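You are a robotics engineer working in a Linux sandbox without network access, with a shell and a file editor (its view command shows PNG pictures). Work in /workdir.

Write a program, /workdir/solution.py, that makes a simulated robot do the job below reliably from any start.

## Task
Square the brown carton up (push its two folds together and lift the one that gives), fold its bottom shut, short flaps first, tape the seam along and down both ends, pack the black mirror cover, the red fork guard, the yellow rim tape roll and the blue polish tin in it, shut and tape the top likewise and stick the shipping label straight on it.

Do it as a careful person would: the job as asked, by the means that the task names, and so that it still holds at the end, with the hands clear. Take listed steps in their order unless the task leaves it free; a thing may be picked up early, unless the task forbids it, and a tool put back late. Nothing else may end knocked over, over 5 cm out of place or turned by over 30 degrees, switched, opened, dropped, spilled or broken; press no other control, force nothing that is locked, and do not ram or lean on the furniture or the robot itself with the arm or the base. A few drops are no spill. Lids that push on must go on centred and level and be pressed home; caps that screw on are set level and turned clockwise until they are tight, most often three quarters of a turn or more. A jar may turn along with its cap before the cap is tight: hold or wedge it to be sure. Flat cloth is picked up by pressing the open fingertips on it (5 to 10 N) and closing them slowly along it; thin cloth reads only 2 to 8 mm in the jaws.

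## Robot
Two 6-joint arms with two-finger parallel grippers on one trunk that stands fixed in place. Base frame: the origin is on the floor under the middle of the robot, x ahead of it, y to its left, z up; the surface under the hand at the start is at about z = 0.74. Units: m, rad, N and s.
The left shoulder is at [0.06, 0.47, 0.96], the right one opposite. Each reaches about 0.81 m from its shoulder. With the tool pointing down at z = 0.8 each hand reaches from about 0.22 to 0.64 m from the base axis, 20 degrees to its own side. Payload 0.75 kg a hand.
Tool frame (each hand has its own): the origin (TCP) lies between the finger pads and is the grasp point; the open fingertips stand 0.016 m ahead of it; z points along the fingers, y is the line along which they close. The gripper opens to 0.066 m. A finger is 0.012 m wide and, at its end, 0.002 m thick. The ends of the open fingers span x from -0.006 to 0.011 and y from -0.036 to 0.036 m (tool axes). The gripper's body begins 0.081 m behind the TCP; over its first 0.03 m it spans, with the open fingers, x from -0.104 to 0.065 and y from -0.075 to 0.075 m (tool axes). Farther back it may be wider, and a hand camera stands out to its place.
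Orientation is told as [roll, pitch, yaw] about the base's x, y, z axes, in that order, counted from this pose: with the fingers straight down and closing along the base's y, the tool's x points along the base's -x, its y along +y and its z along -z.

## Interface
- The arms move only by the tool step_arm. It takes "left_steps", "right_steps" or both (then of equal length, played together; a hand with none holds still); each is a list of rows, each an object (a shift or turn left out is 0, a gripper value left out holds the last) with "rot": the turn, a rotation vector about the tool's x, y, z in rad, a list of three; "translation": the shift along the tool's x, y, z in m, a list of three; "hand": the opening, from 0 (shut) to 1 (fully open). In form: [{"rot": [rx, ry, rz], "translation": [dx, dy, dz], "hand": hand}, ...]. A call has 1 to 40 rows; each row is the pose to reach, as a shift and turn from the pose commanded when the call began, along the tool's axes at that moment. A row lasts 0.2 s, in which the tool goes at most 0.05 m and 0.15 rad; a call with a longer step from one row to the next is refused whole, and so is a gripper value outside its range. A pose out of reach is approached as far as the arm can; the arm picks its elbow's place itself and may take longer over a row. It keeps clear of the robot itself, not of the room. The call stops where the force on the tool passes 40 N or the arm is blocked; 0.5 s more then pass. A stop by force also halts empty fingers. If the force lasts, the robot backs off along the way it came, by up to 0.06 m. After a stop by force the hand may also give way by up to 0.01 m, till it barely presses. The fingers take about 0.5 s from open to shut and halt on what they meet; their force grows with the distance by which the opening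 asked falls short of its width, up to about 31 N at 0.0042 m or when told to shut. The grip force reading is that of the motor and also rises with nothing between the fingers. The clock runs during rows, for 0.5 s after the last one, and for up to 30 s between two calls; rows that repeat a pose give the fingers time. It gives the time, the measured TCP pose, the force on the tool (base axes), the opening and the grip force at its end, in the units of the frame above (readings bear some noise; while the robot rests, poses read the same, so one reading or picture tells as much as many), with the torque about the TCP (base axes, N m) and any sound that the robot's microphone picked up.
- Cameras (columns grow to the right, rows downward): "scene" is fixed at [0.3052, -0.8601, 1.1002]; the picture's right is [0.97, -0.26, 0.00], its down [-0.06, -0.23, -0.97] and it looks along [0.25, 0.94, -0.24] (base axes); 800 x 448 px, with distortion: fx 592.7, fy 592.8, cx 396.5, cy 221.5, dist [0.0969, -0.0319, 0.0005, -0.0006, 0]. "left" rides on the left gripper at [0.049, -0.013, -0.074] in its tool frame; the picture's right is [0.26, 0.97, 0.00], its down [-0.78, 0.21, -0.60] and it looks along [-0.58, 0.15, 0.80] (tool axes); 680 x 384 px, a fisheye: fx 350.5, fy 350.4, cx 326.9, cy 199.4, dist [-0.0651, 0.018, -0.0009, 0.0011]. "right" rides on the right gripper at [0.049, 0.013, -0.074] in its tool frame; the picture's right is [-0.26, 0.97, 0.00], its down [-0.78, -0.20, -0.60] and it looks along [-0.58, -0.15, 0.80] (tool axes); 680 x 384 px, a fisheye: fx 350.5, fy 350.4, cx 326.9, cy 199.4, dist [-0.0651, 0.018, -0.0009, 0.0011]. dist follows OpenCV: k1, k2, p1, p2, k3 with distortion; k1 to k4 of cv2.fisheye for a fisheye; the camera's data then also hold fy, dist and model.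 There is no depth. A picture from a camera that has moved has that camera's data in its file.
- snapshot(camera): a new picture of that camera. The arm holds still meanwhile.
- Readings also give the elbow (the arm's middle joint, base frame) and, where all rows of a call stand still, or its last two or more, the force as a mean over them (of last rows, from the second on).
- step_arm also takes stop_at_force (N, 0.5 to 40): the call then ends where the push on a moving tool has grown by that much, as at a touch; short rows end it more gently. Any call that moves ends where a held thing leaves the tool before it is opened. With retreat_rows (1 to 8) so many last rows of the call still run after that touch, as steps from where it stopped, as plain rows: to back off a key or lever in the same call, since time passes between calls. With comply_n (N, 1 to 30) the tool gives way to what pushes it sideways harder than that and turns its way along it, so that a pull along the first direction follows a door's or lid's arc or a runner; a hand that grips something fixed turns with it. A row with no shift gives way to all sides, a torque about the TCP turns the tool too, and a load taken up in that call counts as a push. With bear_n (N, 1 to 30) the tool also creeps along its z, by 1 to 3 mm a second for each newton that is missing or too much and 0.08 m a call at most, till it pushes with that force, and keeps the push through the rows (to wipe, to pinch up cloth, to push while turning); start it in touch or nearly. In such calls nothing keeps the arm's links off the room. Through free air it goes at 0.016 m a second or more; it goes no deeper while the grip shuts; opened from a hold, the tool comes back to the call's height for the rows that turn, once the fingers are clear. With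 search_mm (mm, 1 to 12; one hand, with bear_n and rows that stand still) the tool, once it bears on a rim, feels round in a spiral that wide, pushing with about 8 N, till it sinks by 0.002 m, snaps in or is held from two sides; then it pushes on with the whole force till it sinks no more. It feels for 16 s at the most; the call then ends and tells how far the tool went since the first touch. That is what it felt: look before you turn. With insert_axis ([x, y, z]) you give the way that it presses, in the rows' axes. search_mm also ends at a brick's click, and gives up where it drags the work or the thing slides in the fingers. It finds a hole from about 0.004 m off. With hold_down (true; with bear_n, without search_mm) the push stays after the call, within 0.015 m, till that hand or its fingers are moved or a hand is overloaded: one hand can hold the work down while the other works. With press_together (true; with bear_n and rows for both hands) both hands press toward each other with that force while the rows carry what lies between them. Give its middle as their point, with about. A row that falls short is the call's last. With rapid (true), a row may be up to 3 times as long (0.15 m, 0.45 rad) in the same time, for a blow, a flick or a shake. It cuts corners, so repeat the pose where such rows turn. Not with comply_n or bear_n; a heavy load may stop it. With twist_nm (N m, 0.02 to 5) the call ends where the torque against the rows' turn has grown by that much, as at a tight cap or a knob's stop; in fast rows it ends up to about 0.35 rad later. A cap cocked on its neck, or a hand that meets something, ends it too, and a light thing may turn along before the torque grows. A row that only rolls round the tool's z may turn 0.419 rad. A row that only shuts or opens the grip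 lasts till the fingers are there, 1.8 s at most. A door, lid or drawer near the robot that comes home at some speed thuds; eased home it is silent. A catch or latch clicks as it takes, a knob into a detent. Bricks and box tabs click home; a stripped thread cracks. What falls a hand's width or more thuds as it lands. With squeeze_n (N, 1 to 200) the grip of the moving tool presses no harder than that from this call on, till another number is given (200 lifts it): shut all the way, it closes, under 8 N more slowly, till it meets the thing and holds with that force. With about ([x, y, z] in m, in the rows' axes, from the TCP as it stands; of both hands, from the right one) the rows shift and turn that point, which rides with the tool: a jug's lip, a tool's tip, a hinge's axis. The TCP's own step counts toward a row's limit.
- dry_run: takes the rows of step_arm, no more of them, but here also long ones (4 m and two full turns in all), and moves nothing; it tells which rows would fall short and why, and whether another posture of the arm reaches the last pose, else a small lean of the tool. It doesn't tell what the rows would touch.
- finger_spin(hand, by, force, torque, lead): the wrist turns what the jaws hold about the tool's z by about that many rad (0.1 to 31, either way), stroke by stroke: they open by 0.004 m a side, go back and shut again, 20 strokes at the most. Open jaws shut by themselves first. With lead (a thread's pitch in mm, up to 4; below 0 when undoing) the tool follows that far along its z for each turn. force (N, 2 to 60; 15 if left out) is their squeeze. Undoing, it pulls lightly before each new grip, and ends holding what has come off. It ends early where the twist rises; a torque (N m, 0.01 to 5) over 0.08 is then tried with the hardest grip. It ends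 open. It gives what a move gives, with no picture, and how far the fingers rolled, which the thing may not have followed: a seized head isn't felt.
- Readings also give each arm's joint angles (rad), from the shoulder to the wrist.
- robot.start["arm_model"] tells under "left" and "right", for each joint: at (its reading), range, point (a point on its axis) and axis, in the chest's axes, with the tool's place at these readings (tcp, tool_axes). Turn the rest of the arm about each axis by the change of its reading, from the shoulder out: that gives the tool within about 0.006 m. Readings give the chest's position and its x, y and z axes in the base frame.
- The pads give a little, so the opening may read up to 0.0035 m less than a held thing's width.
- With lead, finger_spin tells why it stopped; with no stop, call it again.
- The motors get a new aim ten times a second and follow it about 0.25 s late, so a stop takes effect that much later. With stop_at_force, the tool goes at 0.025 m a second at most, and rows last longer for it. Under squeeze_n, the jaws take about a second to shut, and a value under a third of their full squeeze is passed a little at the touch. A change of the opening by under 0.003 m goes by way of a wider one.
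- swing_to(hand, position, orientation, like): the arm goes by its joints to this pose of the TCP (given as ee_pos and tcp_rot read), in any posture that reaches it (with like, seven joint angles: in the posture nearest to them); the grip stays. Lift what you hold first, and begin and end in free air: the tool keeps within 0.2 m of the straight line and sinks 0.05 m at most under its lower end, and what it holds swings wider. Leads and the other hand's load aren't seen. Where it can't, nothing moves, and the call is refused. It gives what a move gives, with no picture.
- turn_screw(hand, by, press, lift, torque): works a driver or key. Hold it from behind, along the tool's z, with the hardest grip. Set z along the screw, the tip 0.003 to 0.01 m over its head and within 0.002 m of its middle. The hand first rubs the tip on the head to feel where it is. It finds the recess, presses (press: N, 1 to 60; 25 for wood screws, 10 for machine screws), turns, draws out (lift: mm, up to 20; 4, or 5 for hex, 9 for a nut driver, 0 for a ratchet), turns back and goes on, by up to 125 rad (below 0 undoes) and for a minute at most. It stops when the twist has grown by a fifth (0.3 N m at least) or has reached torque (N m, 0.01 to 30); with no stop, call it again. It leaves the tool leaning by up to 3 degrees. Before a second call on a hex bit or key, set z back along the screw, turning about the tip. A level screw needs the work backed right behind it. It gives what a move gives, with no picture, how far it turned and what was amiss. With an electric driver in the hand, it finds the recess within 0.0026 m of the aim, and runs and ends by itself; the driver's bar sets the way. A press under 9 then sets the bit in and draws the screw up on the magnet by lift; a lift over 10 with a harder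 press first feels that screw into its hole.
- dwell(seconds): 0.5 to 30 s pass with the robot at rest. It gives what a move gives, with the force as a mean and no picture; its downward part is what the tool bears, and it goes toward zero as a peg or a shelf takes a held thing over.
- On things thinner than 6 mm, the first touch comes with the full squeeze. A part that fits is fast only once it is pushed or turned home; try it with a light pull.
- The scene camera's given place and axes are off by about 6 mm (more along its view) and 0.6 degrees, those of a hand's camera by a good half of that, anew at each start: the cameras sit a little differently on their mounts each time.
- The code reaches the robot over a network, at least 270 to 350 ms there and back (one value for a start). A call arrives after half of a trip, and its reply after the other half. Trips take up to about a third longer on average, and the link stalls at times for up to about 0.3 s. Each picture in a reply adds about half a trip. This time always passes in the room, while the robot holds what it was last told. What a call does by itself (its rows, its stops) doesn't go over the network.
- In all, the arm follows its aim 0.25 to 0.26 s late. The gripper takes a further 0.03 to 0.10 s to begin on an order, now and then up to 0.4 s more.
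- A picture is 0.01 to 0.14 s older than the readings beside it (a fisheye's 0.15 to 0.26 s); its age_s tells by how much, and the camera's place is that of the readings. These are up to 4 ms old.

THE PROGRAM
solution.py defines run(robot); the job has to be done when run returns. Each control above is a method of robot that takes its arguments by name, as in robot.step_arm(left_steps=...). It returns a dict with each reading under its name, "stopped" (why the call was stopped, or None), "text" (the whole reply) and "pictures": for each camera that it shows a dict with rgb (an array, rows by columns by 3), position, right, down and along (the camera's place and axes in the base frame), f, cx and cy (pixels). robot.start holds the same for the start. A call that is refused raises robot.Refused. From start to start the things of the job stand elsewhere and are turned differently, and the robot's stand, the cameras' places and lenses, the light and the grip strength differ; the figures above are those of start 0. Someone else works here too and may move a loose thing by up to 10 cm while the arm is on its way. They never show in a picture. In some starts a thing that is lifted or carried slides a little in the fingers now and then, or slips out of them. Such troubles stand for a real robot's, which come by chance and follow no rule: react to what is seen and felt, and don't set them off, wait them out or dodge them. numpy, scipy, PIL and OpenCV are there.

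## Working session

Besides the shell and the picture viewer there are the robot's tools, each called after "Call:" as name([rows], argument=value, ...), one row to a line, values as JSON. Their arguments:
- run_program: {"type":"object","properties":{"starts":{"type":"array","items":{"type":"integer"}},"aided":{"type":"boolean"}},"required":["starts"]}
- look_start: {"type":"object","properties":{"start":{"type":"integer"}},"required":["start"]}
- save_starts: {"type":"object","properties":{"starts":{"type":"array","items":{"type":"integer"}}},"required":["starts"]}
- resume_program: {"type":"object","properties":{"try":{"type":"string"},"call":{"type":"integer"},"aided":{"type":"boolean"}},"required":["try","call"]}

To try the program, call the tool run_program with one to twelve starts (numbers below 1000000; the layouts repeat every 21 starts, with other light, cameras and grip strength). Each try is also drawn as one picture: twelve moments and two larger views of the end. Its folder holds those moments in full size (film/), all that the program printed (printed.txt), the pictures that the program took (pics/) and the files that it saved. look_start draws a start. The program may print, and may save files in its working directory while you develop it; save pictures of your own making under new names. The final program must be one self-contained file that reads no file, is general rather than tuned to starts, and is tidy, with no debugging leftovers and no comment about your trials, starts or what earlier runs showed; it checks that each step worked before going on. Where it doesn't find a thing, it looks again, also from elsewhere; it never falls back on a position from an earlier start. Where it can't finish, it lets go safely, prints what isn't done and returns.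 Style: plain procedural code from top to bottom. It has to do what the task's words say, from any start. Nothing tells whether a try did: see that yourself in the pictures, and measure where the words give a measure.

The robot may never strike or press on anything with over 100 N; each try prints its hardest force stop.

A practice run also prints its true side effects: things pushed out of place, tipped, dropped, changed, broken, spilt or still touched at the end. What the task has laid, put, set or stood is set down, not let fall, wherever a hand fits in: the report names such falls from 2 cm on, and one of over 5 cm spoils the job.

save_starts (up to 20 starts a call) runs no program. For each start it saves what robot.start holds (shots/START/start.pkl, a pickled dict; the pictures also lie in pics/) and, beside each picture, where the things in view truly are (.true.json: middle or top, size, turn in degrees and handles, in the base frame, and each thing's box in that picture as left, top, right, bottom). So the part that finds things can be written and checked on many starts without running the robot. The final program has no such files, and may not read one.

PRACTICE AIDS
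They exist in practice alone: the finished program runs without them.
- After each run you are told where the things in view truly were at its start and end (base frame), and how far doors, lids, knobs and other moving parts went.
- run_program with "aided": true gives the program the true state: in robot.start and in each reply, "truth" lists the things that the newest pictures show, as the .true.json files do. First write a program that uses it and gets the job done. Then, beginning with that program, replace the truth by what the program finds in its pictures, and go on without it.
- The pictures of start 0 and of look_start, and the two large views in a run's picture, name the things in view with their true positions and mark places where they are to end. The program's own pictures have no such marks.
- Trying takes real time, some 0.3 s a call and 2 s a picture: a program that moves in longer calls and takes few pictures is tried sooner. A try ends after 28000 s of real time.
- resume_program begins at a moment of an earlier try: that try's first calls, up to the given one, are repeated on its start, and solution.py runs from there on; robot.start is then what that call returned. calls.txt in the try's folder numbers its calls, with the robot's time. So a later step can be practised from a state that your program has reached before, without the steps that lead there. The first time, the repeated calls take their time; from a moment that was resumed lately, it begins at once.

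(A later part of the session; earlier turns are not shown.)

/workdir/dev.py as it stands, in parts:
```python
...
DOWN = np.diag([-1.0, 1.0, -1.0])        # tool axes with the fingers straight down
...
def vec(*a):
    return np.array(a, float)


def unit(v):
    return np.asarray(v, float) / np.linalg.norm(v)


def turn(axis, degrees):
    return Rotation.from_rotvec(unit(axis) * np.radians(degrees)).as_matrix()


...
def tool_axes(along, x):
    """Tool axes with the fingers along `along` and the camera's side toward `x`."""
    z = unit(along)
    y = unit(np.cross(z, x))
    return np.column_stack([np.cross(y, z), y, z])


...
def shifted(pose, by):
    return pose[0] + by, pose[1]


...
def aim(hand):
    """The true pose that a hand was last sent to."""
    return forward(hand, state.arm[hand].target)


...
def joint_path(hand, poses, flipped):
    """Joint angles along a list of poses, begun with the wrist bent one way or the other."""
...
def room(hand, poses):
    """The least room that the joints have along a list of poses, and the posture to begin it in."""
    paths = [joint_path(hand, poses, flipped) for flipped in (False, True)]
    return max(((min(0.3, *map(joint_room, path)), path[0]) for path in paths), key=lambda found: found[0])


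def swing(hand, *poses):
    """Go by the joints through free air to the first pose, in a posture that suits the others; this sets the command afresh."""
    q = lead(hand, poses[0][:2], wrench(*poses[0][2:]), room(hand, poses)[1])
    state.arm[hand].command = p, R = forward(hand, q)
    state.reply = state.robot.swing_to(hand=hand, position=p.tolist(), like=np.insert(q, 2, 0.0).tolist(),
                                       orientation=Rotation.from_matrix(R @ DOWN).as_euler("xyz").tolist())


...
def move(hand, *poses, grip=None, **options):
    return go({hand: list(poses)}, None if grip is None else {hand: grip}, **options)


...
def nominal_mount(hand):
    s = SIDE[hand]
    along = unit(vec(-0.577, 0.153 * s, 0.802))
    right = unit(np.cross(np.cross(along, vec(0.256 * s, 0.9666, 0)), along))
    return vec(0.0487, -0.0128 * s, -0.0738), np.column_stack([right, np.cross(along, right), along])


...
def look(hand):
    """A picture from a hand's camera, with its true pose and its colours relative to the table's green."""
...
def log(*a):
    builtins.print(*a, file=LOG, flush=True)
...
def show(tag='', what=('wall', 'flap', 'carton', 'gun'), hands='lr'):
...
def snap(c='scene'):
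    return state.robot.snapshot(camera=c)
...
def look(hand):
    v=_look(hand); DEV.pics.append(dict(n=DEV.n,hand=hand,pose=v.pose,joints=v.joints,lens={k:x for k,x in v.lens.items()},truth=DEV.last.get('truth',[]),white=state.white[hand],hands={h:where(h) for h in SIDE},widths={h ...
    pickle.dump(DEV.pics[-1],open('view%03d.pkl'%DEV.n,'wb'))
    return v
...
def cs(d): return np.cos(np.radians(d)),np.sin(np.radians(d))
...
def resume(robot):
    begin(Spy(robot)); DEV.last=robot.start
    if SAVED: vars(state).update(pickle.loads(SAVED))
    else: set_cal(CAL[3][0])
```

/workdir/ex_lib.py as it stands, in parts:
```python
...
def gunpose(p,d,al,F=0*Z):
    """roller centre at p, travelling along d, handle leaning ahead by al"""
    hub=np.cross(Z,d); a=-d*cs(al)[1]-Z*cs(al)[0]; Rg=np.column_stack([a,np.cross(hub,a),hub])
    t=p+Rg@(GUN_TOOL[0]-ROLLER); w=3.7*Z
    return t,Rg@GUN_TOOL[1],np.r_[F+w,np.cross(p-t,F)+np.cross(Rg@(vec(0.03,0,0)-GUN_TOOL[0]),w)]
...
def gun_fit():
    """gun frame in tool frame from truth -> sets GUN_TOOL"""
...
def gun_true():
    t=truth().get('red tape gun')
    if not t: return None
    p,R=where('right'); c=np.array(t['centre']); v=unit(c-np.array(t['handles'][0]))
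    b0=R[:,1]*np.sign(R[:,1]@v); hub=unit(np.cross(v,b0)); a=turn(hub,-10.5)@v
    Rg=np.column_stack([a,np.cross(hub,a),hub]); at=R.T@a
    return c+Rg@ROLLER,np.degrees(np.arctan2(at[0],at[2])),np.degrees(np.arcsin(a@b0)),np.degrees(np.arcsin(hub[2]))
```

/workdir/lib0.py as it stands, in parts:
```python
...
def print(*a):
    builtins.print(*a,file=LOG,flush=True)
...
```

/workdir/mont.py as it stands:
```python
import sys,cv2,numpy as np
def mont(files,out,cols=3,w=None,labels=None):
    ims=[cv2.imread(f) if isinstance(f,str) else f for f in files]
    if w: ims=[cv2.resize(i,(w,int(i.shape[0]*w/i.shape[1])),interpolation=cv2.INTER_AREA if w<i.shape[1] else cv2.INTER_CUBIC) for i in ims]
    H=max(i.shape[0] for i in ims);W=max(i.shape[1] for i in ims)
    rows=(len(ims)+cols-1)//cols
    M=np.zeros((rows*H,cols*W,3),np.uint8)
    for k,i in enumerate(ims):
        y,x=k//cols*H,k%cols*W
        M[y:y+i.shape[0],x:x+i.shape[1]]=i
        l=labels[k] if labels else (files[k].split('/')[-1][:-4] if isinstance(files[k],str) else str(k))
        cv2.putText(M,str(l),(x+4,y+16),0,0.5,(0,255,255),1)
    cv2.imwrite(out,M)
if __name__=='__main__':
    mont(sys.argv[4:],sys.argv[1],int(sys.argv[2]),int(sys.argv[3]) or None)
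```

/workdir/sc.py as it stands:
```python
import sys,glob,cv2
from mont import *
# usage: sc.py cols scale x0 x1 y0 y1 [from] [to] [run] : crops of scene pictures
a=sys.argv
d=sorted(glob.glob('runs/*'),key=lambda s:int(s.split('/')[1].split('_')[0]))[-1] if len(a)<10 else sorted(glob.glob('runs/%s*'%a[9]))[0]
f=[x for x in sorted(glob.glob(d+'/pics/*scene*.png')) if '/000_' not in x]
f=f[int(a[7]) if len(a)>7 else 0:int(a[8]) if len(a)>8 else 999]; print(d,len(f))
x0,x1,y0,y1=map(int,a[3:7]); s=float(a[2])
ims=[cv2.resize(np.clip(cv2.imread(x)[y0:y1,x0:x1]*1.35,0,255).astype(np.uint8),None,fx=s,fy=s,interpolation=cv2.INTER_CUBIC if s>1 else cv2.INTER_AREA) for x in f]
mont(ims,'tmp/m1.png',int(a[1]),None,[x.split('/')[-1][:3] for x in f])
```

```bash
cd /workdir && ./lg 200; python3 sc.py 5 0.8 130 600 0 420
```

```text
/workdir/runs/036_start3
   gun el 41.7 skew 10.6 [-51.2 -17.2 -20.6] roller [ 0.492 -0.083  0.868]
#151 press R e[ 2  0 -3] F[14  4 -2] w23 | BBF 90, carton [0.385, 0.04, 0.866] y160 t90, FBF 90, LBF 90, RBF 90
      roller d -14 n 2 z -61  el 41.5 skew 6.1 tilt -0.0
   !! #153 ['heard: rip']
#155 up R e[0 0 2] F[ -4  -9 -10] w23 | BBF 90, carton [0.385, 0.04, 0.867] y160 t90, FBF 90, LBF 90, RBF 90
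      roller d -12 n 1 z -11  el 41.8 skew 6.1 tilt 0.1
#159 corner R e[-3  1  6] F[-5 -5 -6] w23 | BBF 90, carton [0.385, 0.04, 0.866] y160 t90, FBF 90, LBF 90, RBF 90
      roller d -7 n 2 z 4  el 42.0 skew 5.3 tilt -0.2
#163 corner R e[-10   8   2] F[ -8  -7 -10] w22 | BBF 90, carton [0.385, 0.04, 0.866] y160 t90, FBF 90, LBF 90, RBF 90
      roller d 22 n 4 z 12  el 42.1 skew 0.1 tilt 0.2
   !! #165 ['heard: rip']
#167 corner R e[-7  8 -1] F[8 7 4] w22 | BBF 90, carton [0.385, 0.04, 0.866] y160 t90, FBF 90, LBF 90, RBF 90
      roller d 34 n 4 z 10  el 42.3 skew 0.6 tilt 0.5
   !! #169 ['heard: rip']
#171 top R e[-5  5 -1] F[7 5 6] w22 | BBF 90, carton [0.385, 0.04, 0.866] y160 t90, FBF 90, LBF 90, RBF 90
      roller d 54 n 3 z 10  el 42.4 skew 0.7 tilt 0.3
   !! #173 ['heard: rip']
#175 top R e[-6  5  0] F[6 5 6] w22 | BBF 90, carton [0.385, 0.04, 0.866] y160 t90, FBF 90, LBF 90, RBF 90
      roller d 93 n 2 z 9  el 42.6 skew -0.0 tilt 0.7
#178 let go L e[ 0  0 -5] F[ 2 -6 -2] w66 R e[-6  5  0] F[5 5 6] w22 | BBF 90, carton [0.385, 0.04, 0.866] y160 t90, FBF 90, LBF 90, RBF 90
#181 side L e[-1  0 -2] F[ 0 -1 17] w66 R e[-7  5  0] F[4 3 4] w22 | BBF 90, carton [0.385, 0.04, 0.866] y160 t90, FBF 90, LBF 90, RBF 90
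   !! #182 ['heard: rip, rip']
#184 top R e[-6  3  2] F[ 1 -1  5] w22 | BBF 90, carton [0.385, 0.04, 0.866] y160 t90, FBF 90, LBF 90, RBF 90
      roller d 159 n 1 z 11  el 43.8 skew 0.8 tilt 0.2
   !! #186 ['heard: rip, rip']
#188 top R e[-16   3 -10] F[ 0 -4 -4] w22 | BBF 90, carton [0.385, 0.04, 0.866] y160 t90, FBF 90, LBF 90, RBF 90
      roller d 234 n -4 z -10  el 44.5 skew -0.5 tilt 0.8
#192 corner R e[-12   2 -10] F[ 1 -6 -5] w22 | BBF 90, carton [0.385, 0.04, 0.866] y160 t90, FBF 90, LBF 90
      roller d 249 n -5 z -11  el 44.5 skew -0.4 tilt 1.3
#196 corner R e[-1  0 -4] F[ 0 -1 -2] w22 | BBF 90, carton [0.385, 0.04, 0.866] y160 t90, FBF 90, LBF 90, RBF 90
      roller d 228 n -6 z -15  el 44.5 skew 0.3 tilt 2.2
#200 down R e[-2 -1 -4] F[-3  3 -2] w22 | BBF 90, carton [0.385, 0.04, 0.866] y160 t90, FBF 90, LBF 90
      roller d 230 n -9 z -35  el 45.1 skew -3.2 tilt 3.5
#204 down R e[ 1 -1 -2] F[-5  2 -2] w22 | BBF 90, carton [0.385, 0.039, 0.866] y160 t90, FBF 90, LBF 90, RBF 90
      roller d 229 n -10 z -65  el 45.3 skew -4.6 tilt 3.7
   !! #206 ['heard: snap']
#208 cut R e[-2  3  1] F[-5  9 -4] w23 | BBF 90, carton [0.385, 0.039, 0.866] y160 t90, FBF 90, LBF 90, RBF 90
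      roller d 231 n -4 z -59  el 44.9 skew -5.3 tilt 3.5
#212 cut R e[-8  4  7] F[-5 10  0] w23 | BBF 90, carton [0.385, 0.039, 0.866] y160 t90, FBF 90, LBF 90, RBF 90
      roller d 241 n -2 z -54  el 45.0 skew -5.7 tilt 2.6
#216 off R e[-1  1 -2] F[ 0 -5 -8] w23 | BBF 90, carton [0.385, 0.039, 0.866] y160 t90, FBF 90, LBF 90, RBF 90
      roller d 262 n 1 z 21  el 42.6 skew -5.0 tilt 1.3
#219 free L e[ 1  0 -4] F[ 1  0 -3] w66 R e[-1  1 -1] F[ 0 -4 -7] w23 | BBF 90, carton [0.385, 0.039, 0.866] y160 t90, FBF 90, LBF 90, RBF 90
runs/036_start3 20
```

View /workdir/tmp/m1.png

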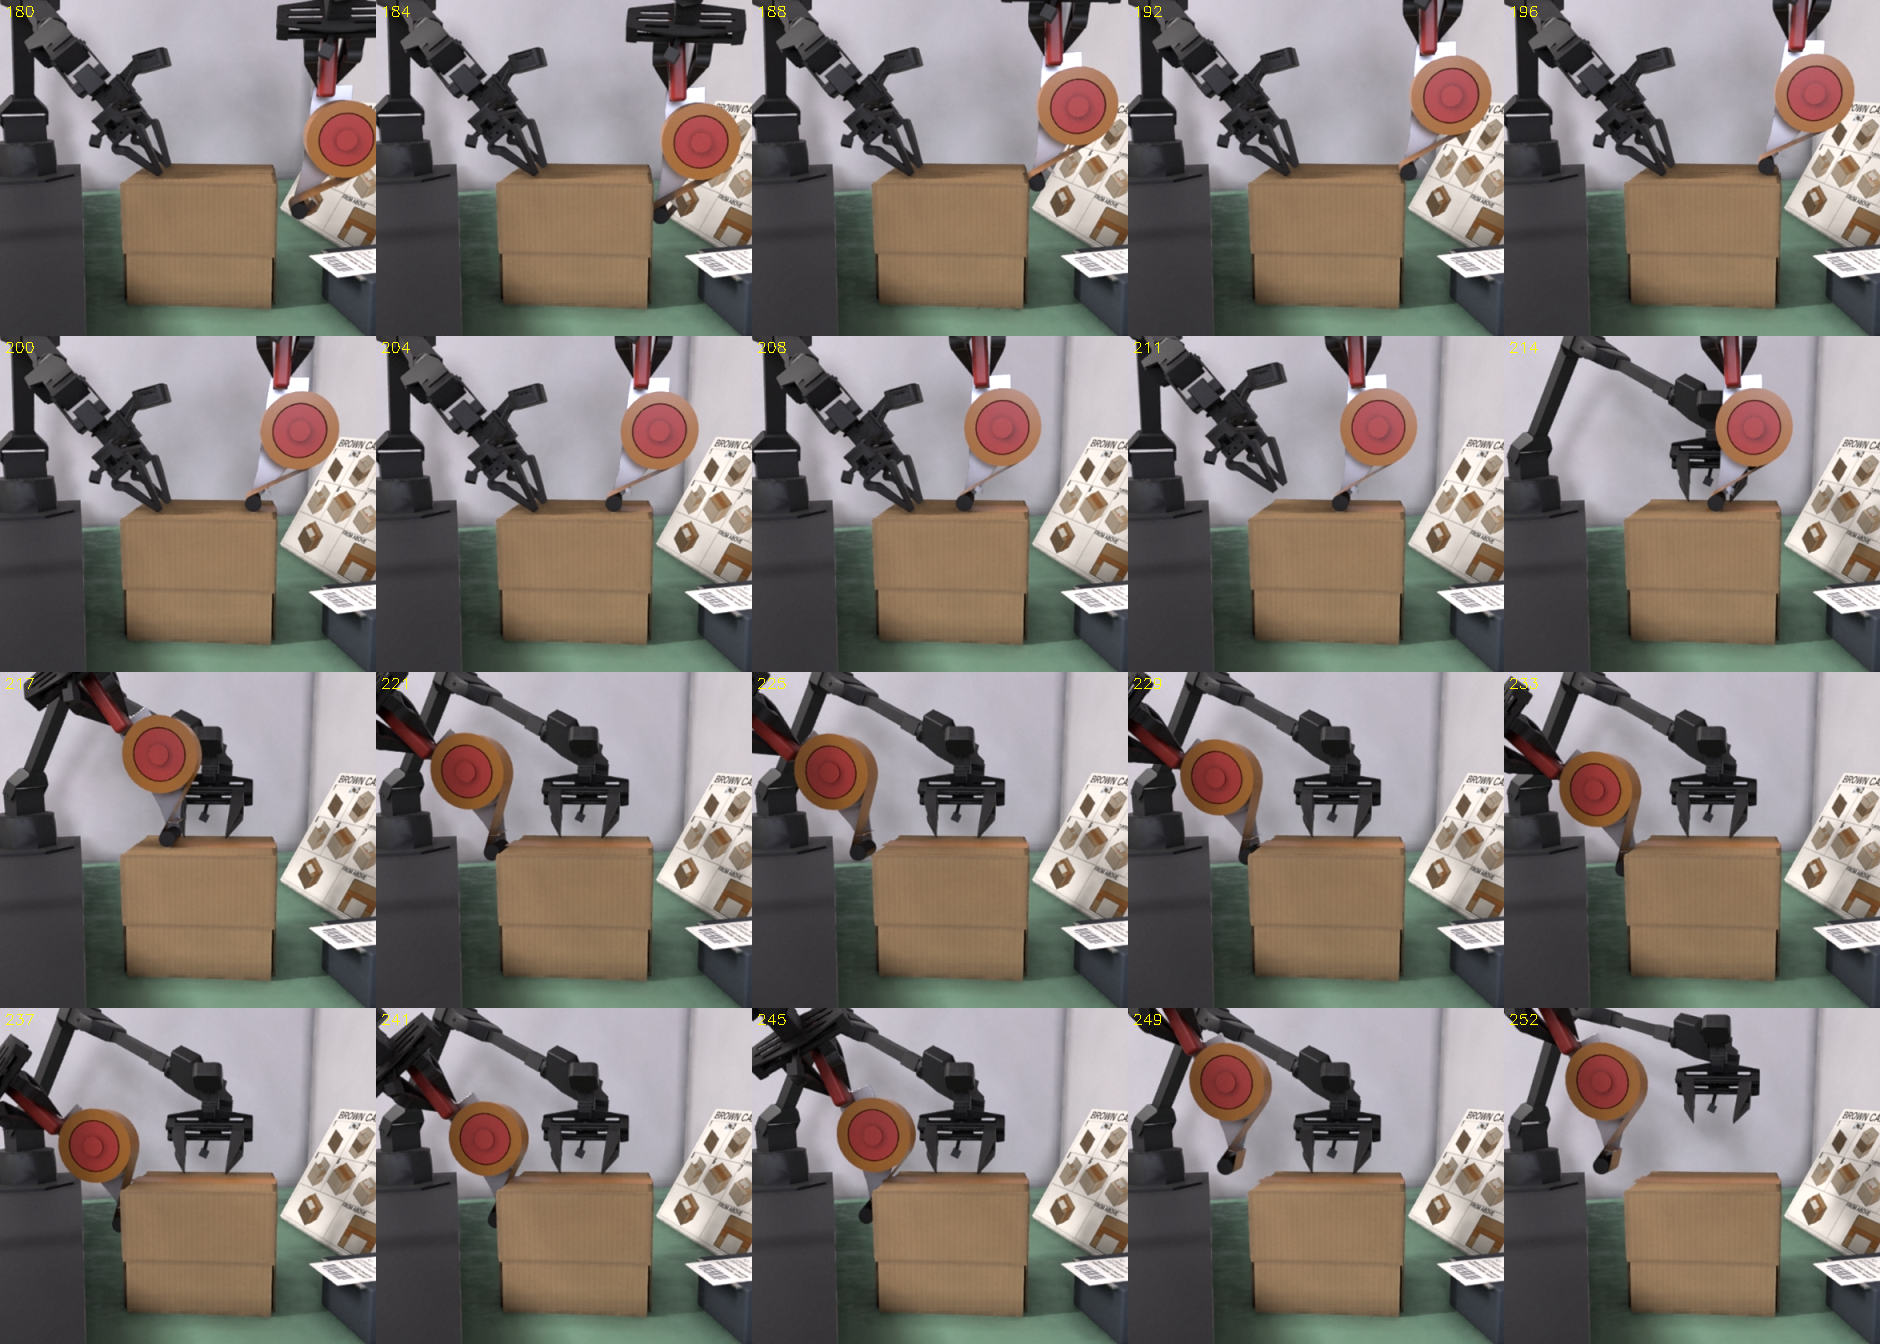

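```bash
cd /workdir && cat > exp.py <<'E'
def aimcam(hand,at,target,up=Z):
    p,axes=nominal_mount(hand); z=unit(target-at)
    best=None
    for roll in range(0,360,15):
        x=turn(z,roll)@unit(np.cross(z,up)); C=np.column_stack([x,np.cross(z,x),z]); R=C@axes.T; P=(at-R@p,R)
        sc=room(hand,[P,P])[0]+0.3*(-R[2,2])+0.1*(-R[2,0])
        if best is None or sc>best[0]: best=(sc,P)
    return best[1]
def run(robot):
    resume(robot)
    c=vec(0.357,-0.034,0.9205); d=turn(Z,160)@X; n=np.cross(d,Z); e=c-d*0.1085; f=c+d*0.1085; r=0.012
    move('right',shifted(aim('right'),vec(0.1,-0.2,0.05)))
    for at,t in ((c+0.2*Z+0.05*n,c),(f+0.09*d+0.1*n+0.06*Z,f-0.03*Z),(e-0.1*d+0.12*n+0.08*Z,e-0.03*Z)):
        try:
            move('left',shifted(aim('left'),vec(0,0,1.06-aim('left')[0][2])))
            P=aimcam('left',at,t); swing('left',shifted(P,0.06*Z),P); move('left',P,rest=2); look('left')
        except robot.Refused as x: log(x)
E
./mk 036 219
```

```text
(no output)
```

Call:
resume_program(try="036_start3", call=219)

```text
start 3: the program ran to its end; ended at 454 s after 13 calls; force stops 0; side effects: carton front bottom is still touched; ct gun is still touched; picture: runs/037_start3/film.png
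truly, at the start (base frame, m): brown carton middle [0.38, 0.145, 0.742], turned -90.0 degrees; black mirror cover middle [0.309, 0.455, 0.755], turned -99.0 degrees; brown carton inside top [0.335, 0.145, 0.818], turned -90.0 degrees; red fork guard middle [0.476, 0.427, 0.753], turned 81.0 degrees; yellow rim tape roll middle [0.571, 0.298, 0.75], turned 113.0 degrees; blue polish tin middle [0.444, 0.308, 0.754], turned 96.0 degrees; shipping label middle [0.535, -0.185, 0.815], turned -90.0 degrees; brown carton back bottom flap middle [0.291, -0.005, 0.751], turned to 0.0 degrees (shut 90.0, open 0.0); brown carton right bottom flap middle [0.295, -0.035, 0.744], turned to -0.0 degrees (shut 90.0, open 0.0); brown carton back wall middle [0.38, -0.005, 0.751], turned to 178.0 degrees (shut 90.0, open 0.0); brown carton right wall middle [0.38, -0.035, 0.744], turned to 2.0 degrees (shut 90.0, open 0.0); brown carton front bottom flap middle [0.291, 0.145, 0.742], turned to 0.0 degrees (shut 90.0, open 0.0); brown carton left bottom flap middle [0.295, 0.175, 0.748], turned to 0.0 degrees (shut 90.0, open 0.0); brown carton back top flap middle [0.469, -0.005, 0.751], turned to 0.0 degrees (shut 90.0, open 0.0); brown carton right top flap middle [0.465, -0.035, 0.744], turned to -0.0 degrees (shut 90.0, open 0.0); brown carton left wall middle [0.38, 0.175, 0.748], turned to 2.0 degrees (shut 90.0, open 0.0)
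truly, at the end (base frame, m): brown carton middle [0.387, 0.034, 0.869], turned 160.0 degrees; black mirror cover middle [0.309, 0.455, 0.755], turned -99.0 degrees; brown carton inside top [0.362, -0.039, 0.914], turned 160.0 degrees; red fork guard middle [0.476, 0.427, 0.753], turned 81.0 degrees; yellow rim tape roll middle [0.571, 0.298, 0.75], turned 113.0 degrees; blue polish tin middle [0.444, 0.308, 0.754], turned 96.0 degrees; shipping label middle [0.535, -0.185, 0.815], turned -90.0 degrees; brown carton front bottom flap middle [0.376, -0.002, 0.92], turned to 90.3 degrees (shut 90.0, open 0.0); red tape gun middle [0.29, -0.181, 1.138], turned -37.0 degrees; brown carton left bottom flap middle [0.426, -0.061, 0.914], turned to 90.0 degrees (shut 90.0, open 0.0); brown carton left wall middle [0.46, -0.074, 0.866], turned to 88.9 degrees (shut 90.0, open 0.0); brown carton back bottom flap middle [0.347, -0.074, 0.92], turned to 90.0 degrees (shut 90.0, open 0.0); brown carton right bottom flap middle [0.296, -0.015, 0.918], turned to 90.0 degrees (shut 90.0, open 0.0); brown carton front top flap middle [0.385, 0.036, 0.78], turned to -1.8 degrees (shut 90.0, open 0.0); brown carton left top flap middle [0.458, -0.073, 0.781], turned to 0.0 degrees (shut 90.0, open 0.0); brown carton right wall middle [0.259, -0.001, 0.872], turned to 88.9 degrees (shut 90.0, open 0.0)
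truly, parts that move: brown carton back bottom flap turns from 90 (shut) to 0 (open) degrees: 0 at the start, 0 to 90.3 on the way, 90 at the end; brown carton right bottom flap turns from 90 (shut) to 0 (open) degrees: -0 at the start, -0 to 90 on the way, 90 at the end; brown carton back wall turns from 90 (shut) to 0 (open) degrees: 178 at the start, 91.1 to 178 on the way, 91.1 at the end; brown carton right wall turns from 90 (shut) to 0 (open) degrees: 2 at the start, 2 to 88.9 on the way, 88.9 at the end; brown carton front bottom flap turns from 90 (shut) to 0 (open) degrees: 0 at the start, 0 to 90.3 on the way, 90.3 at the end; brown carton left bottom flap turns from 90 (shut) to 0 (open) degrees: 0 at the start, 0 to 90 on the way, 90 at the end; brown carton back top flap turns from 90 (shut) to 0 (open) degrees: 0 at the start, -1.4 to 0 on the way, -0.6 at the end; brown carton right top flap turns from 90 (shut) to 0 (open) degrees: -0 at the start, -0 to -0 on the way, 0 at the end
```

```bash
cd /workdir && ./lg 200; python3 - <<'E'
from mont import *
import glob
f=sorted(glob.glob('runs/037_start3/pics/*left.png'))[-3:]+sorted(glob.glob('runs/036_start3/pics/*left.png'))[4:7]
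mont(f,'tmp/m1.png',2,800)
E
```

```text
/workdir/runs/037_start3
```

View /workdir/tmp/m1.png

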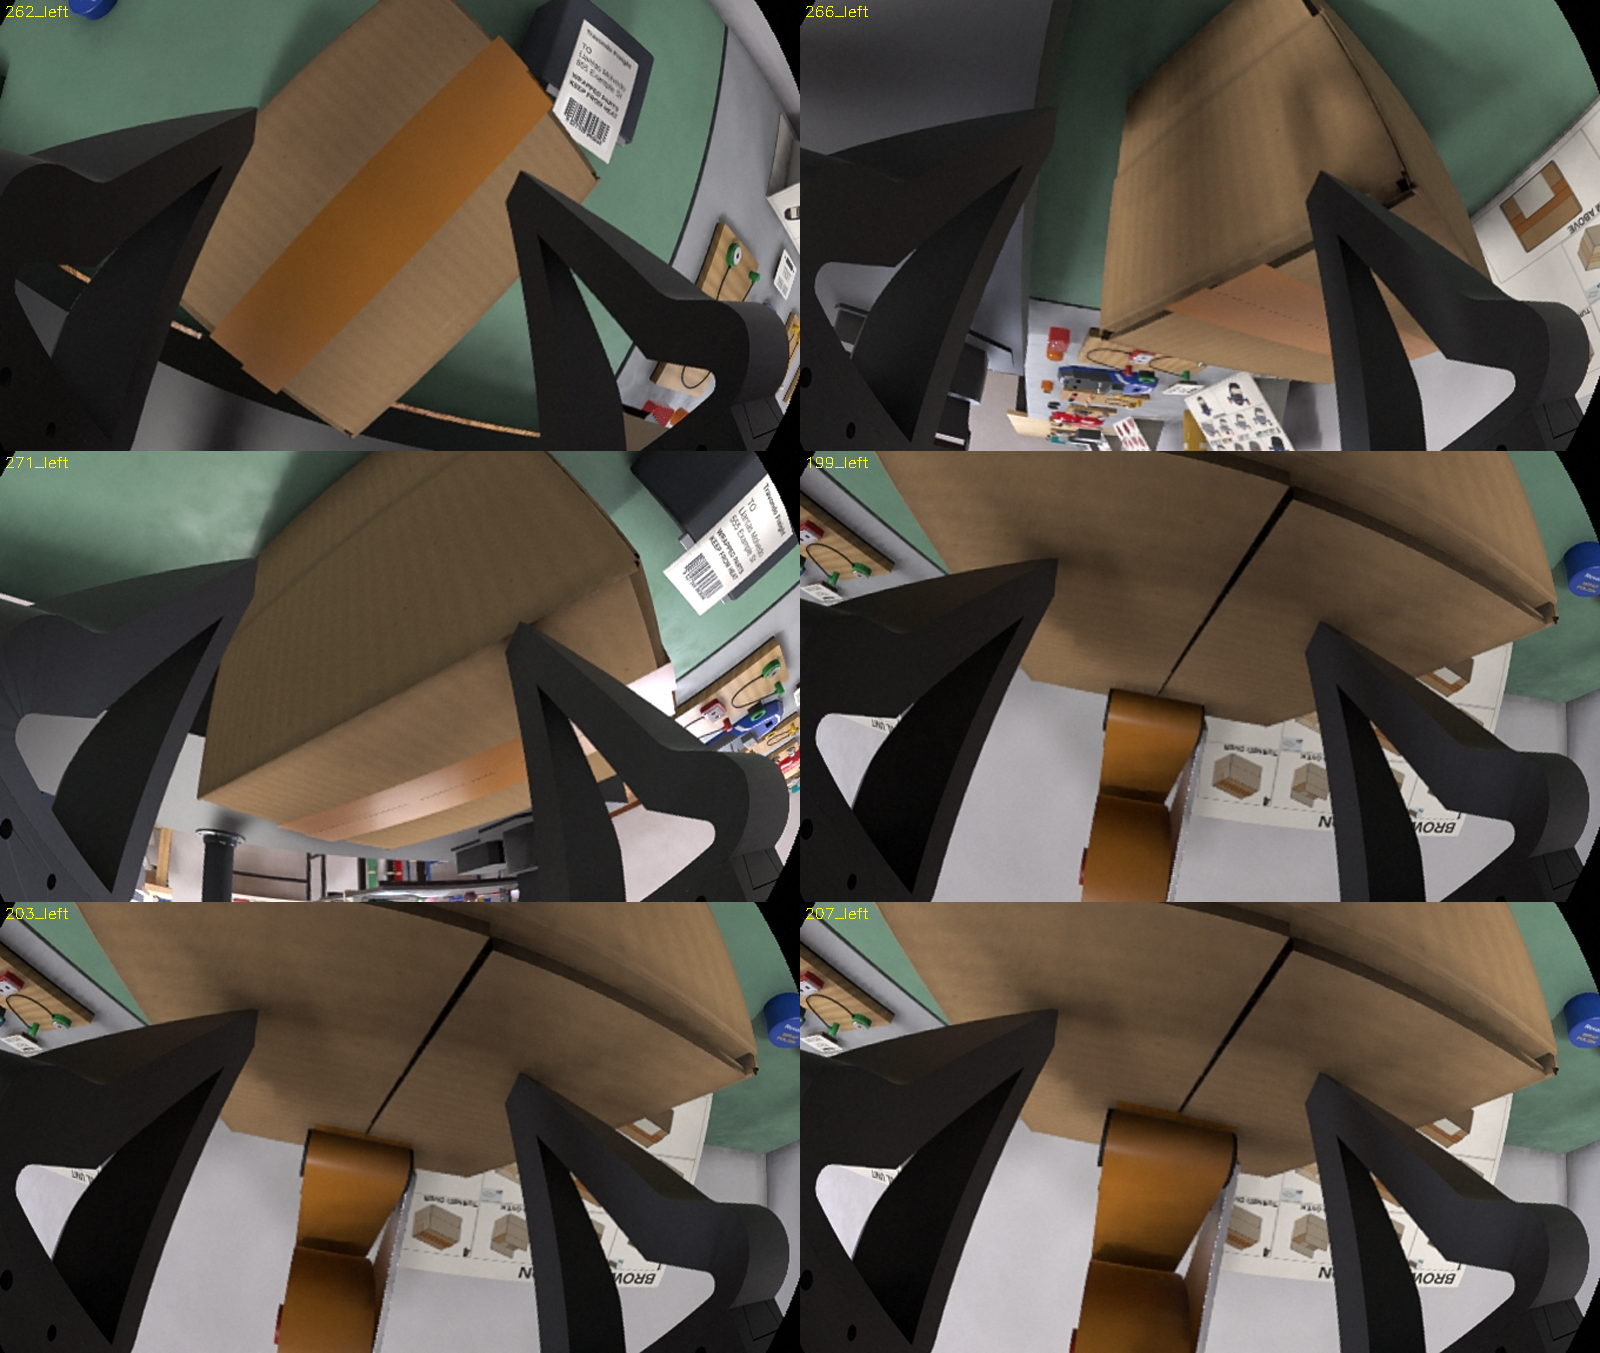

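```bash
cd /workdir && cat > t10.py <<'E'
from dev import *
exec(open('ex_lib.py').read())
def path(c,hd,zt,a0,a1):
    d=turn(Z,hd)@X; c=vec(c[0],c[1],zt)
    return [gunpose(c-d*0.14+0.02*Z,d,a0),gunpose(c-d*0.12-0.06*Z,d,a0),gunpose(c-d*0.115+0.012*Z,d,a0),gunpose(c+0.012*Z,d,a0+15),gunpose(c+d*0.115+0.01*Z,d,a1),gunpose(c+d*0.12-0.06*Z,d,a1),gunpose(c+d*0.12-0.06*Z,d,30),gunpose(c+d*0.15+0.03*Z,d,30)]
el=42
GUN_TOOL=(vec(-0.051,-0.018,-0.020),tool_axes(vec(cs(el)[0],0,-cs(el)[1]),X))
print(list(range(120,201,10)))
for a1 in (50,60,70,80):
  for zt in (0.92,0.848):
    print(a1,zt)
    for c in ((0.36,-0.03),(0.39,-0.02),(0.39,0.03),(0.42,0.0)):
        out=[]
        for hd in range(120,201,10):
            P=path(c,hd,zt,0,a1); best=max((np.array(joint_path('right',P,f)) for f in (0,1)),key=lambda p:min(map(joint_room,p)))
            out.append('%5.2f/%.2f'%(min(map(joint_room,best)),np.abs(best[:,4]).min()))
        print(c,' '.join(out))
E
python3 t10.py
```

```text
[120, 130, 140, 150, 160, 170, 180, 190, 200]
50 0.92
(0.36, -0.03) -0.13/0.68 -0.13/0.68 -0.13/0.74  0.52/0.85  0.21/0.85 -0.13/0.69 -0.13/0.52 -0.13/0.36 -0.13/0.18
(0.39, -0.02) -0.13/0.70 -0.13/0.72 -0.13/0.80  0.28/0.93 -0.13/0.83 -0.13/0.65 -0.13/0.48 -0.13/0.31 -0.13/0.11
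(0.39, 0.03) -0.13/0.77 -0.13/0.78 -0.13/0.85 -0.13/0.99 -0.13/0.91 -0.13/0.71 -0.13/0.53 -0.13/0.34 -0.13/0.12
(0.42, 0.0) -0.13/0.75 -0.13/0.78 -0.13/0.88 -0.13/1.01 -0.13/0.82 -0.13/0.63 -0.13/0.46 -0.13/0.28 -0.13/0.10
50 0.848
(0.36, -0.03) -0.13/0.46 -0.13/0.46  0.13/0.53  0.44/0.65  0.64/0.63  0.27/0.52 -0.13/0.35 -0.13/0.15 -0.43/0.04
(0.39, -0.02) -0.13/0.48 -0.13/0.50 -0.13/0.59  0.42/0.72  0.34/0.64 -0.13/0.50 -0.13/0.30 -0.13/0.13 -2.93/0.04
(0.39, 0.03) -0.13/0.56 -0.13/0.56 -0.13/0.63  0.18/0.77 -0.13/0.73 -0.13/0.55 -0.13/0.35 -0.13/0.18 -0.13/0.05
(0.42, 0.0) -0.13/0.54 -0.13/0.56 -0.13/0.66  0.33/0.78 -0.13/0.66 -0.13/0.47 -0.13/0.27 -0.22/0.11 -0.13/0.07
60 0.92
(0.36, -0.03) -0.13/0.68 -0.13/0.68 -0.13/0.74  0.38/0.85  0.21/0.83 -0.13/0.69 -0.13/0.52 -0.13/0.35 -0.13/0.16
(0.39, -0.02) -0.13/0.70 -0.13/0.72 -0.13/0.80  0.28/0.93 -0.13/0.83 -0.13/0.65 -0.13/0.48 -0.13/0.30 -0.22/0.12
(0.39, 0.03) -0.13/0.77 -0.13/0.78 -0.13/0.85 -0.13/0.99 -0.13/0.91 -0.13/0.71 -0.13/0.53 -0.13/0.34 -0.13/0.12
(0.42, 0.0) -0.13/0.75 -0.13/0.78 -0.13/0.88 -0.13/1.00 -0.13/0.82 -0.13/0.63 -0.13/0.45 -0.13/0.25 -0.13/0.06
60 0.848
(0.36, -0.03) -0.15/0.46 -0.15/0.46 -0.14/0.53  0.28/0.65  0.50/0.62  0.27/0.51 -0.13/0.35 -0.13/0.15 -0.13/0.03
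(0.39, -0.02) -0.15/0.48 -0.15/0.50 -0.14/0.59  0.26/0.72  0.34/0.62 -0.13/0.49 -0.13/0.30 -0.13/0.13 -0.13/0.05
(0.39, 0.03) -0.15/0.56 -0.15/0.56 -0.15/0.63 -0.14/0.77 -0.13/0.71 -0.13/0.55 -0.13/0.35 -0.13/0.18 -0.13/0.02
(0.42, 0.0) -0.15/0.54 -0.15/0.56 -0.15/0.66  0.18/0.78 -0.13/0.65 -0.13/0.47 -0.13/0.27 -0.13/0.09 -0.13/0.11
70 0.92
(0.36, -0.03) -0.13/0.68 -0.13/0.68 -0.13/0.74  0.22/0.85  0.21/0.82 -0.13/0.68 -0.13/0.52 -0.13/0.35 -0.13/0.15
(0.39, -0.02) -0.13/0.70 -0.13/0.72 -0.13/0.80  0.20/0.93 -0.13/0.82 -0.13/0.65 -0.13/0.48 -0.13/0.29 -0.53/0.08
(0.39, 0.03) -0.13/0.77 -0.13/0.78 -0.13/0.85 -0.13/0.99 -0.13/0.91 -0.13/0.71 -0.13/0.52 -0.13/0.33 -0.13/0.10
(0.42, 0.0) -0.13/0.75 -0.13/0.78 -0.13/0.88 -0.13/0.99 -0.13/0.82 -0.13/0.63 -0.13/0.44 -0.13/0.25 -0.13/0.04
70 0.848
(0.36, -0.03) -0.22/0.46 -0.22/0.46 -0.23/0.53  0.10/0.65  0.35/0.61  0.27/0.49 -0.13/0.35 -0.13/0.15 -0.13/0.05
(0.39, -0.02) -0.22/0.48 -0.22/0.50 -0.23/0.59  0.08/0.72  0.34/0.61 -0.13/0.47 -0.13/0.30 -0.13/0.13 -0.13/0.10
(0.39, 0.03) -0.22/0.56 -0.22/0.56 -0.22/0.63 -0.23/0.77 -0.13/0.70 -0.13/0.55 -0.13/0.35 -0.13/0.18 -0.13/0.06
(0.42, 0.0) -0.22/0.54 -0.22/0.56 -0.22/0.66 -0.01/0.77 -0.13/0.63 -0.13/0.47 -0.13/0.27 -0.22/0.10 -0.13/0.12
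80 0.92
(0.36, -0.03) -0.20/0.68 -0.20/0.68 -0.20/0.74  0.05/0.85  0.21/0.80 -0.13/0.66 -0.13/0.50 -0.13/0.32 -0.13/0.12
(0.39, -0.02) -0.20/0.70 -0.20/0.72 -0.20/0.80  0.03/0.93 -0.13/0.80 -0.13/0.64 -0.13/0.47 -0.13/0.28 -0.13/0.08
(0.39, 0.03) -0.20/0.77 -0.20/0.78 -0.20/0.85 -0.20/0.99 -0.13/0.88 -0.13/0.70 -0.13/0.52 -0.13/0.32 -0.44/0.10
(0.42, 0.0) -0.20/0.75 -0.20/0.78 -0.20/0.88 -0.13/0.98 -0.13/0.81 -0.13/0.63 -0.13/0.43 -0.13/0.23 -0.13/0.07
80 0.848
(0.36, -0.03) -0.29/0.46 -0.30/0.46 -0.31/0.53 -0.11/0.65  0.19/0.61  0.27/0.48 -0.13/0.32 -0.13/0.15 -0.13/0.06
(0.39, -0.02) -0.29/0.48 -0.30/0.50 -0.31/0.59 -0.13/0.72  0.19/0.60 -0.13/0.45 -0.13/0.29 -0.13/0.13 -0.13/0.12
(0.39, 0.03) -0.28/0.56 -0.29/0.56 -0.30/0.63 -0.31/0.77 -0.13/0.69 -0.13/0.53 -0.13/0.35 -0.13/0.17 -0.13/0.07
(0.42, 0.0) -0.29/0.54 -0.30/0.56 -0.31/0.66 -0.32/0.76 -0.13/0.62 -0.13/0.46 -0.13/0.27 -0.22/0.08 -0.13/0.17
```

```bash
cd /workdir && cat > exp.py <<'E'
def run(robot):
    global GUN_TOOL
    resume(robot)
    W=('carton',)
    c=vec(0.357,-0.034,0.9205); d=turn(Z,160)@X; n=np.cross(d,Z); e=c-d*0.1085; f=c+d*0.1085; r=0.012
    def step(tag,*P,pace=0.01,fit=False):
        ok=move('right',*P,pace=pace,rest=2); look('left'); snap(); show(tag,W,'r'); look('right')
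        p,el,sk,tl=gun_true(); log('      roller d %.0f n %.0f z %.0f  el %.1f skew %.1f tilt %.1f'%((p-f)@d*1e3,(p-e)@n*1e3,(p-e)[2]*1e3,el,sk,tl))
        if fit: gun_fit()
        if not ok: raise Trouble
    GUN_TOOL=(vec(-51.2,-17.2,-20.6)/1000,tool_axes(vec(cs(43)[0],0,-cs(43)[1]),X))
    A=66
    try:
        step('top',gunpose(f-0.03*d+0.012*Z,d,A,-4*Z))
        step('top',gunpose(f-0.005*d+0.012*Z,d,A,-4*Z))
        step('corner',gunpose(f+0.006*d+0.008*Z,d,A,-1*d-3*Z))
        step('corner',gunpose(f+0.012*d-0.002*Z,d,A,-2*d-2*Z))
        step('corner',gunpose(f+0.012*d-0.015*Z,d,A,-3*d-1*Z))
        step('down',gunpose(f+0.008*d-0.035*Z,d,A,-4*d))
        step('down',gunpose(f+0.008*d-0.055*Z,d,A,-4*d))
        for al in (50,42,34):
            step('cut',gunpose(f+0.008*d-0.055*Z,d,al,-3*d))
        step('off',gunpose(f+0.035*d-0.055*Z,d,35),gunpose(f+0.035*d+0.03*Z,d,35))
    except Trouble: pass
    move('left',shifted(aim('left'),0.08*Z))
    move('right',shifted(aim('right'),vec(0.1,-0.25,0.05)))
    move('left',(vec(0.26,0.12,1.04),turn(Z,-40)@turn(Y,-25)@DOWN),rest=2); look('left')
    move('left',(vec(0.18,0.05,1.0),turn(Z,-20)@turn(Y,-15)@DOWN@turn(Z,180)),rest=2); look('left')
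E
./mk 036 184
```

```text
(no output)
```

Call:
resume_program(try="036_start3", call=184, aided=true)

```text
start 3: the program ran to its end; ended at 451 s after 50 calls; force stops 0; side effects: ct gun is still touched; picture: runs/038_start3/film.png
truly, at the start (base frame, m): brown carton middle [0.38, 0.145, 0.742], turned -90.0 degrees; black mirror cover middle [0.309, 0.455, 0.755], turned -99.0 degrees; brown carton inside top [0.335, 0.145, 0.818], turned -90.0 degrees; red fork guard middle [0.476, 0.427, 0.753], turned 81.0 degrees; yellow rim tape roll middle [0.571, 0.298, 0.75], turned 113.0 degrees; blue polish tin middle [0.444, 0.308, 0.754], turned 96.0 degrees; shipping label middle [0.535, -0.185, 0.815], turned -90.0 degrees; brown carton back bottom flap middle [0.291, -0.005, 0.751], turned to 0.0 degrees (shut 90.0, open 0.0); brown carton right bottom flap middle [0.295, -0.035, 0.744], turned to -0.0 degrees (shut 90.0, open 0.0); brown carton back wall middle [0.38, -0.005, 0.751], turned to 178.0 degrees (shut 90.0, open 0.0); brown carton right wall middle [0.38, -0.035, 0.744], turned to 2.0 degrees (shut 90.0, open 0.0); brown carton front bottom flap middle [0.291, 0.145, 0.742], turned to 0.0 degrees (shut 90.0, open 0.0); brown carton left bottom flap middle [0.295, 0.175, 0.748], turned to 0.0 degrees (shut 90.0, open 0.0); brown carton back top flap middle [0.469, -0.005, 0.751], turned to 0.0 degrees (shut 90.0, open 0.0); brown carton right top flap middle [0.465, -0.035, 0.744], turned to -0.0 degrees (shut 90.0, open 0.0); brown carton left wall middle [0.38, 0.175, 0.748], turned to 2.0 degrees (shut 90.0, open 0.0)
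truly, at the end (base frame, m): brown carton middle [0.384, 0.037, 0.866], turned 160.0 degrees; black mirror cover middle [0.309, 0.455, 0.755], turned -99.0 degrees; brown carton inside top [0.358, -0.035, 0.911], turned 160.0 degrees; red fork guard middle [0.476, 0.427, 0.753], turned 81.0 degrees; yellow rim tape roll middle [0.571, 0.298, 0.75], turned 113.0 degrees; blue polish tin middle [0.444, 0.308, 0.754], turned 96.0 degrees; shipping label middle [0.535, -0.185, 0.815], turned -90.0 degrees; red tape gun middle [0.271, -0.231, 1.135], turned -43.0 degrees; brown carton right bottom flap middle [0.292, -0.012, 0.913], turned to 90.0 degrees (shut 90.0, open 0.0); brown carton right wall middle [0.256, 0.001, 0.866], turned to 88.9 degrees (shut 90.0, open 0.0); brown carton front bottom flap middle [0.371, 0.001, 0.917], turned to 90.3 degrees (shut 90.0, open 0.0); brown carton back bottom flap middle [0.342, -0.071, 0.917], turned to 90.2 degrees (shut 90.0, open 0.0); brown carton right top flap middle [0.256, 0.002, 0.782], turned to 0.0 degrees (shut 90.0, open 0.0); brown carton back wall middle [0.329, -0.107, 0.866], turned to 91.1 degrees (shut 90.0, open 0.0); brown carton left bottom flap middle [0.421, -0.058, 0.913], turned to 90.0 degrees (shut 90.0, open 0.0); brown carton front top flap middle [0.384, 0.037, 0.778], turned to -0.7 degrees (shut 90.0, open 0.0)
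truly, parts that move: brown carton back bottom flap turns from 90 (shut) to 0 (open) degrees: 0 at the start, 0 to 90.3 on the way, 90.2 at the end; brown carton right bottom flap turns from 90 (shut) to 0 (open) degrees: -0 at the start, -0 to 90.1 on the way, 90 at the end; brown carton back wall turns from 90 (shut) to 0 (open) degrees: 178 at the start, 91.1 to 178 on the way, 91.1 at the end; brown carton right wall turns from 90 (shut) to 0 (open) degrees: 2 at the start, 2 to 88.9 on the way, 88.9 at the end; brown carton front bottom flap turns from 90 (shut) to 0 (open) degrees: 0 at the start, 0 to 90.3 on the way, 90.3 at the end; brown carton left bottom flap turns from 90 (shut) to 0 (open) degrees: 0 at the start, 0 to 90 on the way, 90 at the end; brown carton back top flap turns from 90 (shut) to 0 (open) degrees: 0 at the start, -1.4 to 1.4 on the way, 1.4 at the end; brown carton right top flap turns from 90 (shut) to 0 (open) degrees: -0 at the start, -0 to -0 on the way, 0 at the end
```

```bash
cd /workdir && ./lg 200; python3 - <<'E'
from mont import *
import glob,cv2
f=sorted(glob.glob('runs/038_start3/pics/*left.png'))[-2:]
g=sorted(glob.glob('runs/038_start3/pics/*scene.png'))
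mont([cv2.resize(cv2.imread(x)[130:320,170:380],None,fx=1.6,fy=1.6) for x in g[-11:]],'tmp/m2.png',4,None)
a=cv2.imread('tmp/m2.png'); b=np.hstack([cv2.imread(x) for x in f]); w=max(a.shape[1],b.shape[1])
cv2.imwrite('tmp/m1.png',np.vstack([np.pad(x,((0,0),(0,w-x.shape[1]),(0,0))) for x in (a,b)]))
E
```

```text
/workdir/runs/038_start3
   !! #185 ['heard: rip']
#187 top R e[ 1 -1 -2] F[ 2 -7  0] w22 | carton [0.385, 0.04, 0.866] y160 t90
      roller d -36 n 2 z 12  el 43.8 skew 2.2 tilt -0.4
#191 top R e[ 1 -1 -3] F[ 3 -8 -2] w22 | carton [0.385, 0.04, 0.866] y160 t90
      roller d -11 n 3 z 11  el 43.9 skew 1.9 tilt -0.2
#195 corner R e[ 5 -2 -2] F[ 2 -7 -1] w22 | carton [0.385, 0.04, 0.866] y160 t90
      roller d -6 n 3 z 12  el 43.8 skew 2.0 tilt 0.4
   !! #197 ['heard: rip']
#199 corner R e[ 8 -1  3] F[ 2 -7  1] w22 | carton [0.385, 0.04, 0.866] y160 t90
      roller d -4 n 4 z 10  el 43.7 skew 1.4 tilt 0.9
#203 corner R e[11  0 12] F[-1  2  5] w22 | carton [0.385, 0.04, 0.866] y160 t90
      roller d -11 n 7 z 12  el 43.6 skew 2.0 tilt 1.0
   !! #205 ['heard: rip']
#207 down R e[16 -1 16] F[-2  1  4] w23 | carton [0.385, 0.04, 0.866] y160 t90
      roller d -27 n 8 z 12  el 43.6 skew 4.8 tilt 1.7
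#211 down R e[16  2 20] F[0 2 8] w24 | carton [0.385, 0.039, 0.866] y160 t90
      roller d -32 n 6 z 13  el 45.5 skew 8.4 tilt 2.2
   !! #213 ['heard: rip']
#215 cut R e[13  2 22] F[-2  7  6] w25 | carton [0.385, 0.039, 0.866] y160 t90
      roller d -45 n 3 z 13  el 47.4 skew 10.5 tilt 2.8
#219 cut R e[14  1 26] F[-1  6  8] w25 | carton [0.385, 0.039, 0.866] y160 t90
      roller d -52 n 2 z 12  el 48.2 skew 10.6 tilt 3.3
   !! #221 ['heard: rip']
#223 cut R e[13  1 30] F[-1  5 10] w26 | carton [0.385, 0.039, 0.866] y160 t90
      roller d -60 n 4 z 12  el 48.2 skew 11.2 tilt 2.8
   !! #225 ['heard: rip, snap']
#227 off R e[-1  1 -2] F[ 1 -2 -8] w22 | carton [0.384, 0.037, 0.866] y160 t90
      roller d 53 n -39 z 26  el 55.7 skew -5.8 tilt 10.6
```

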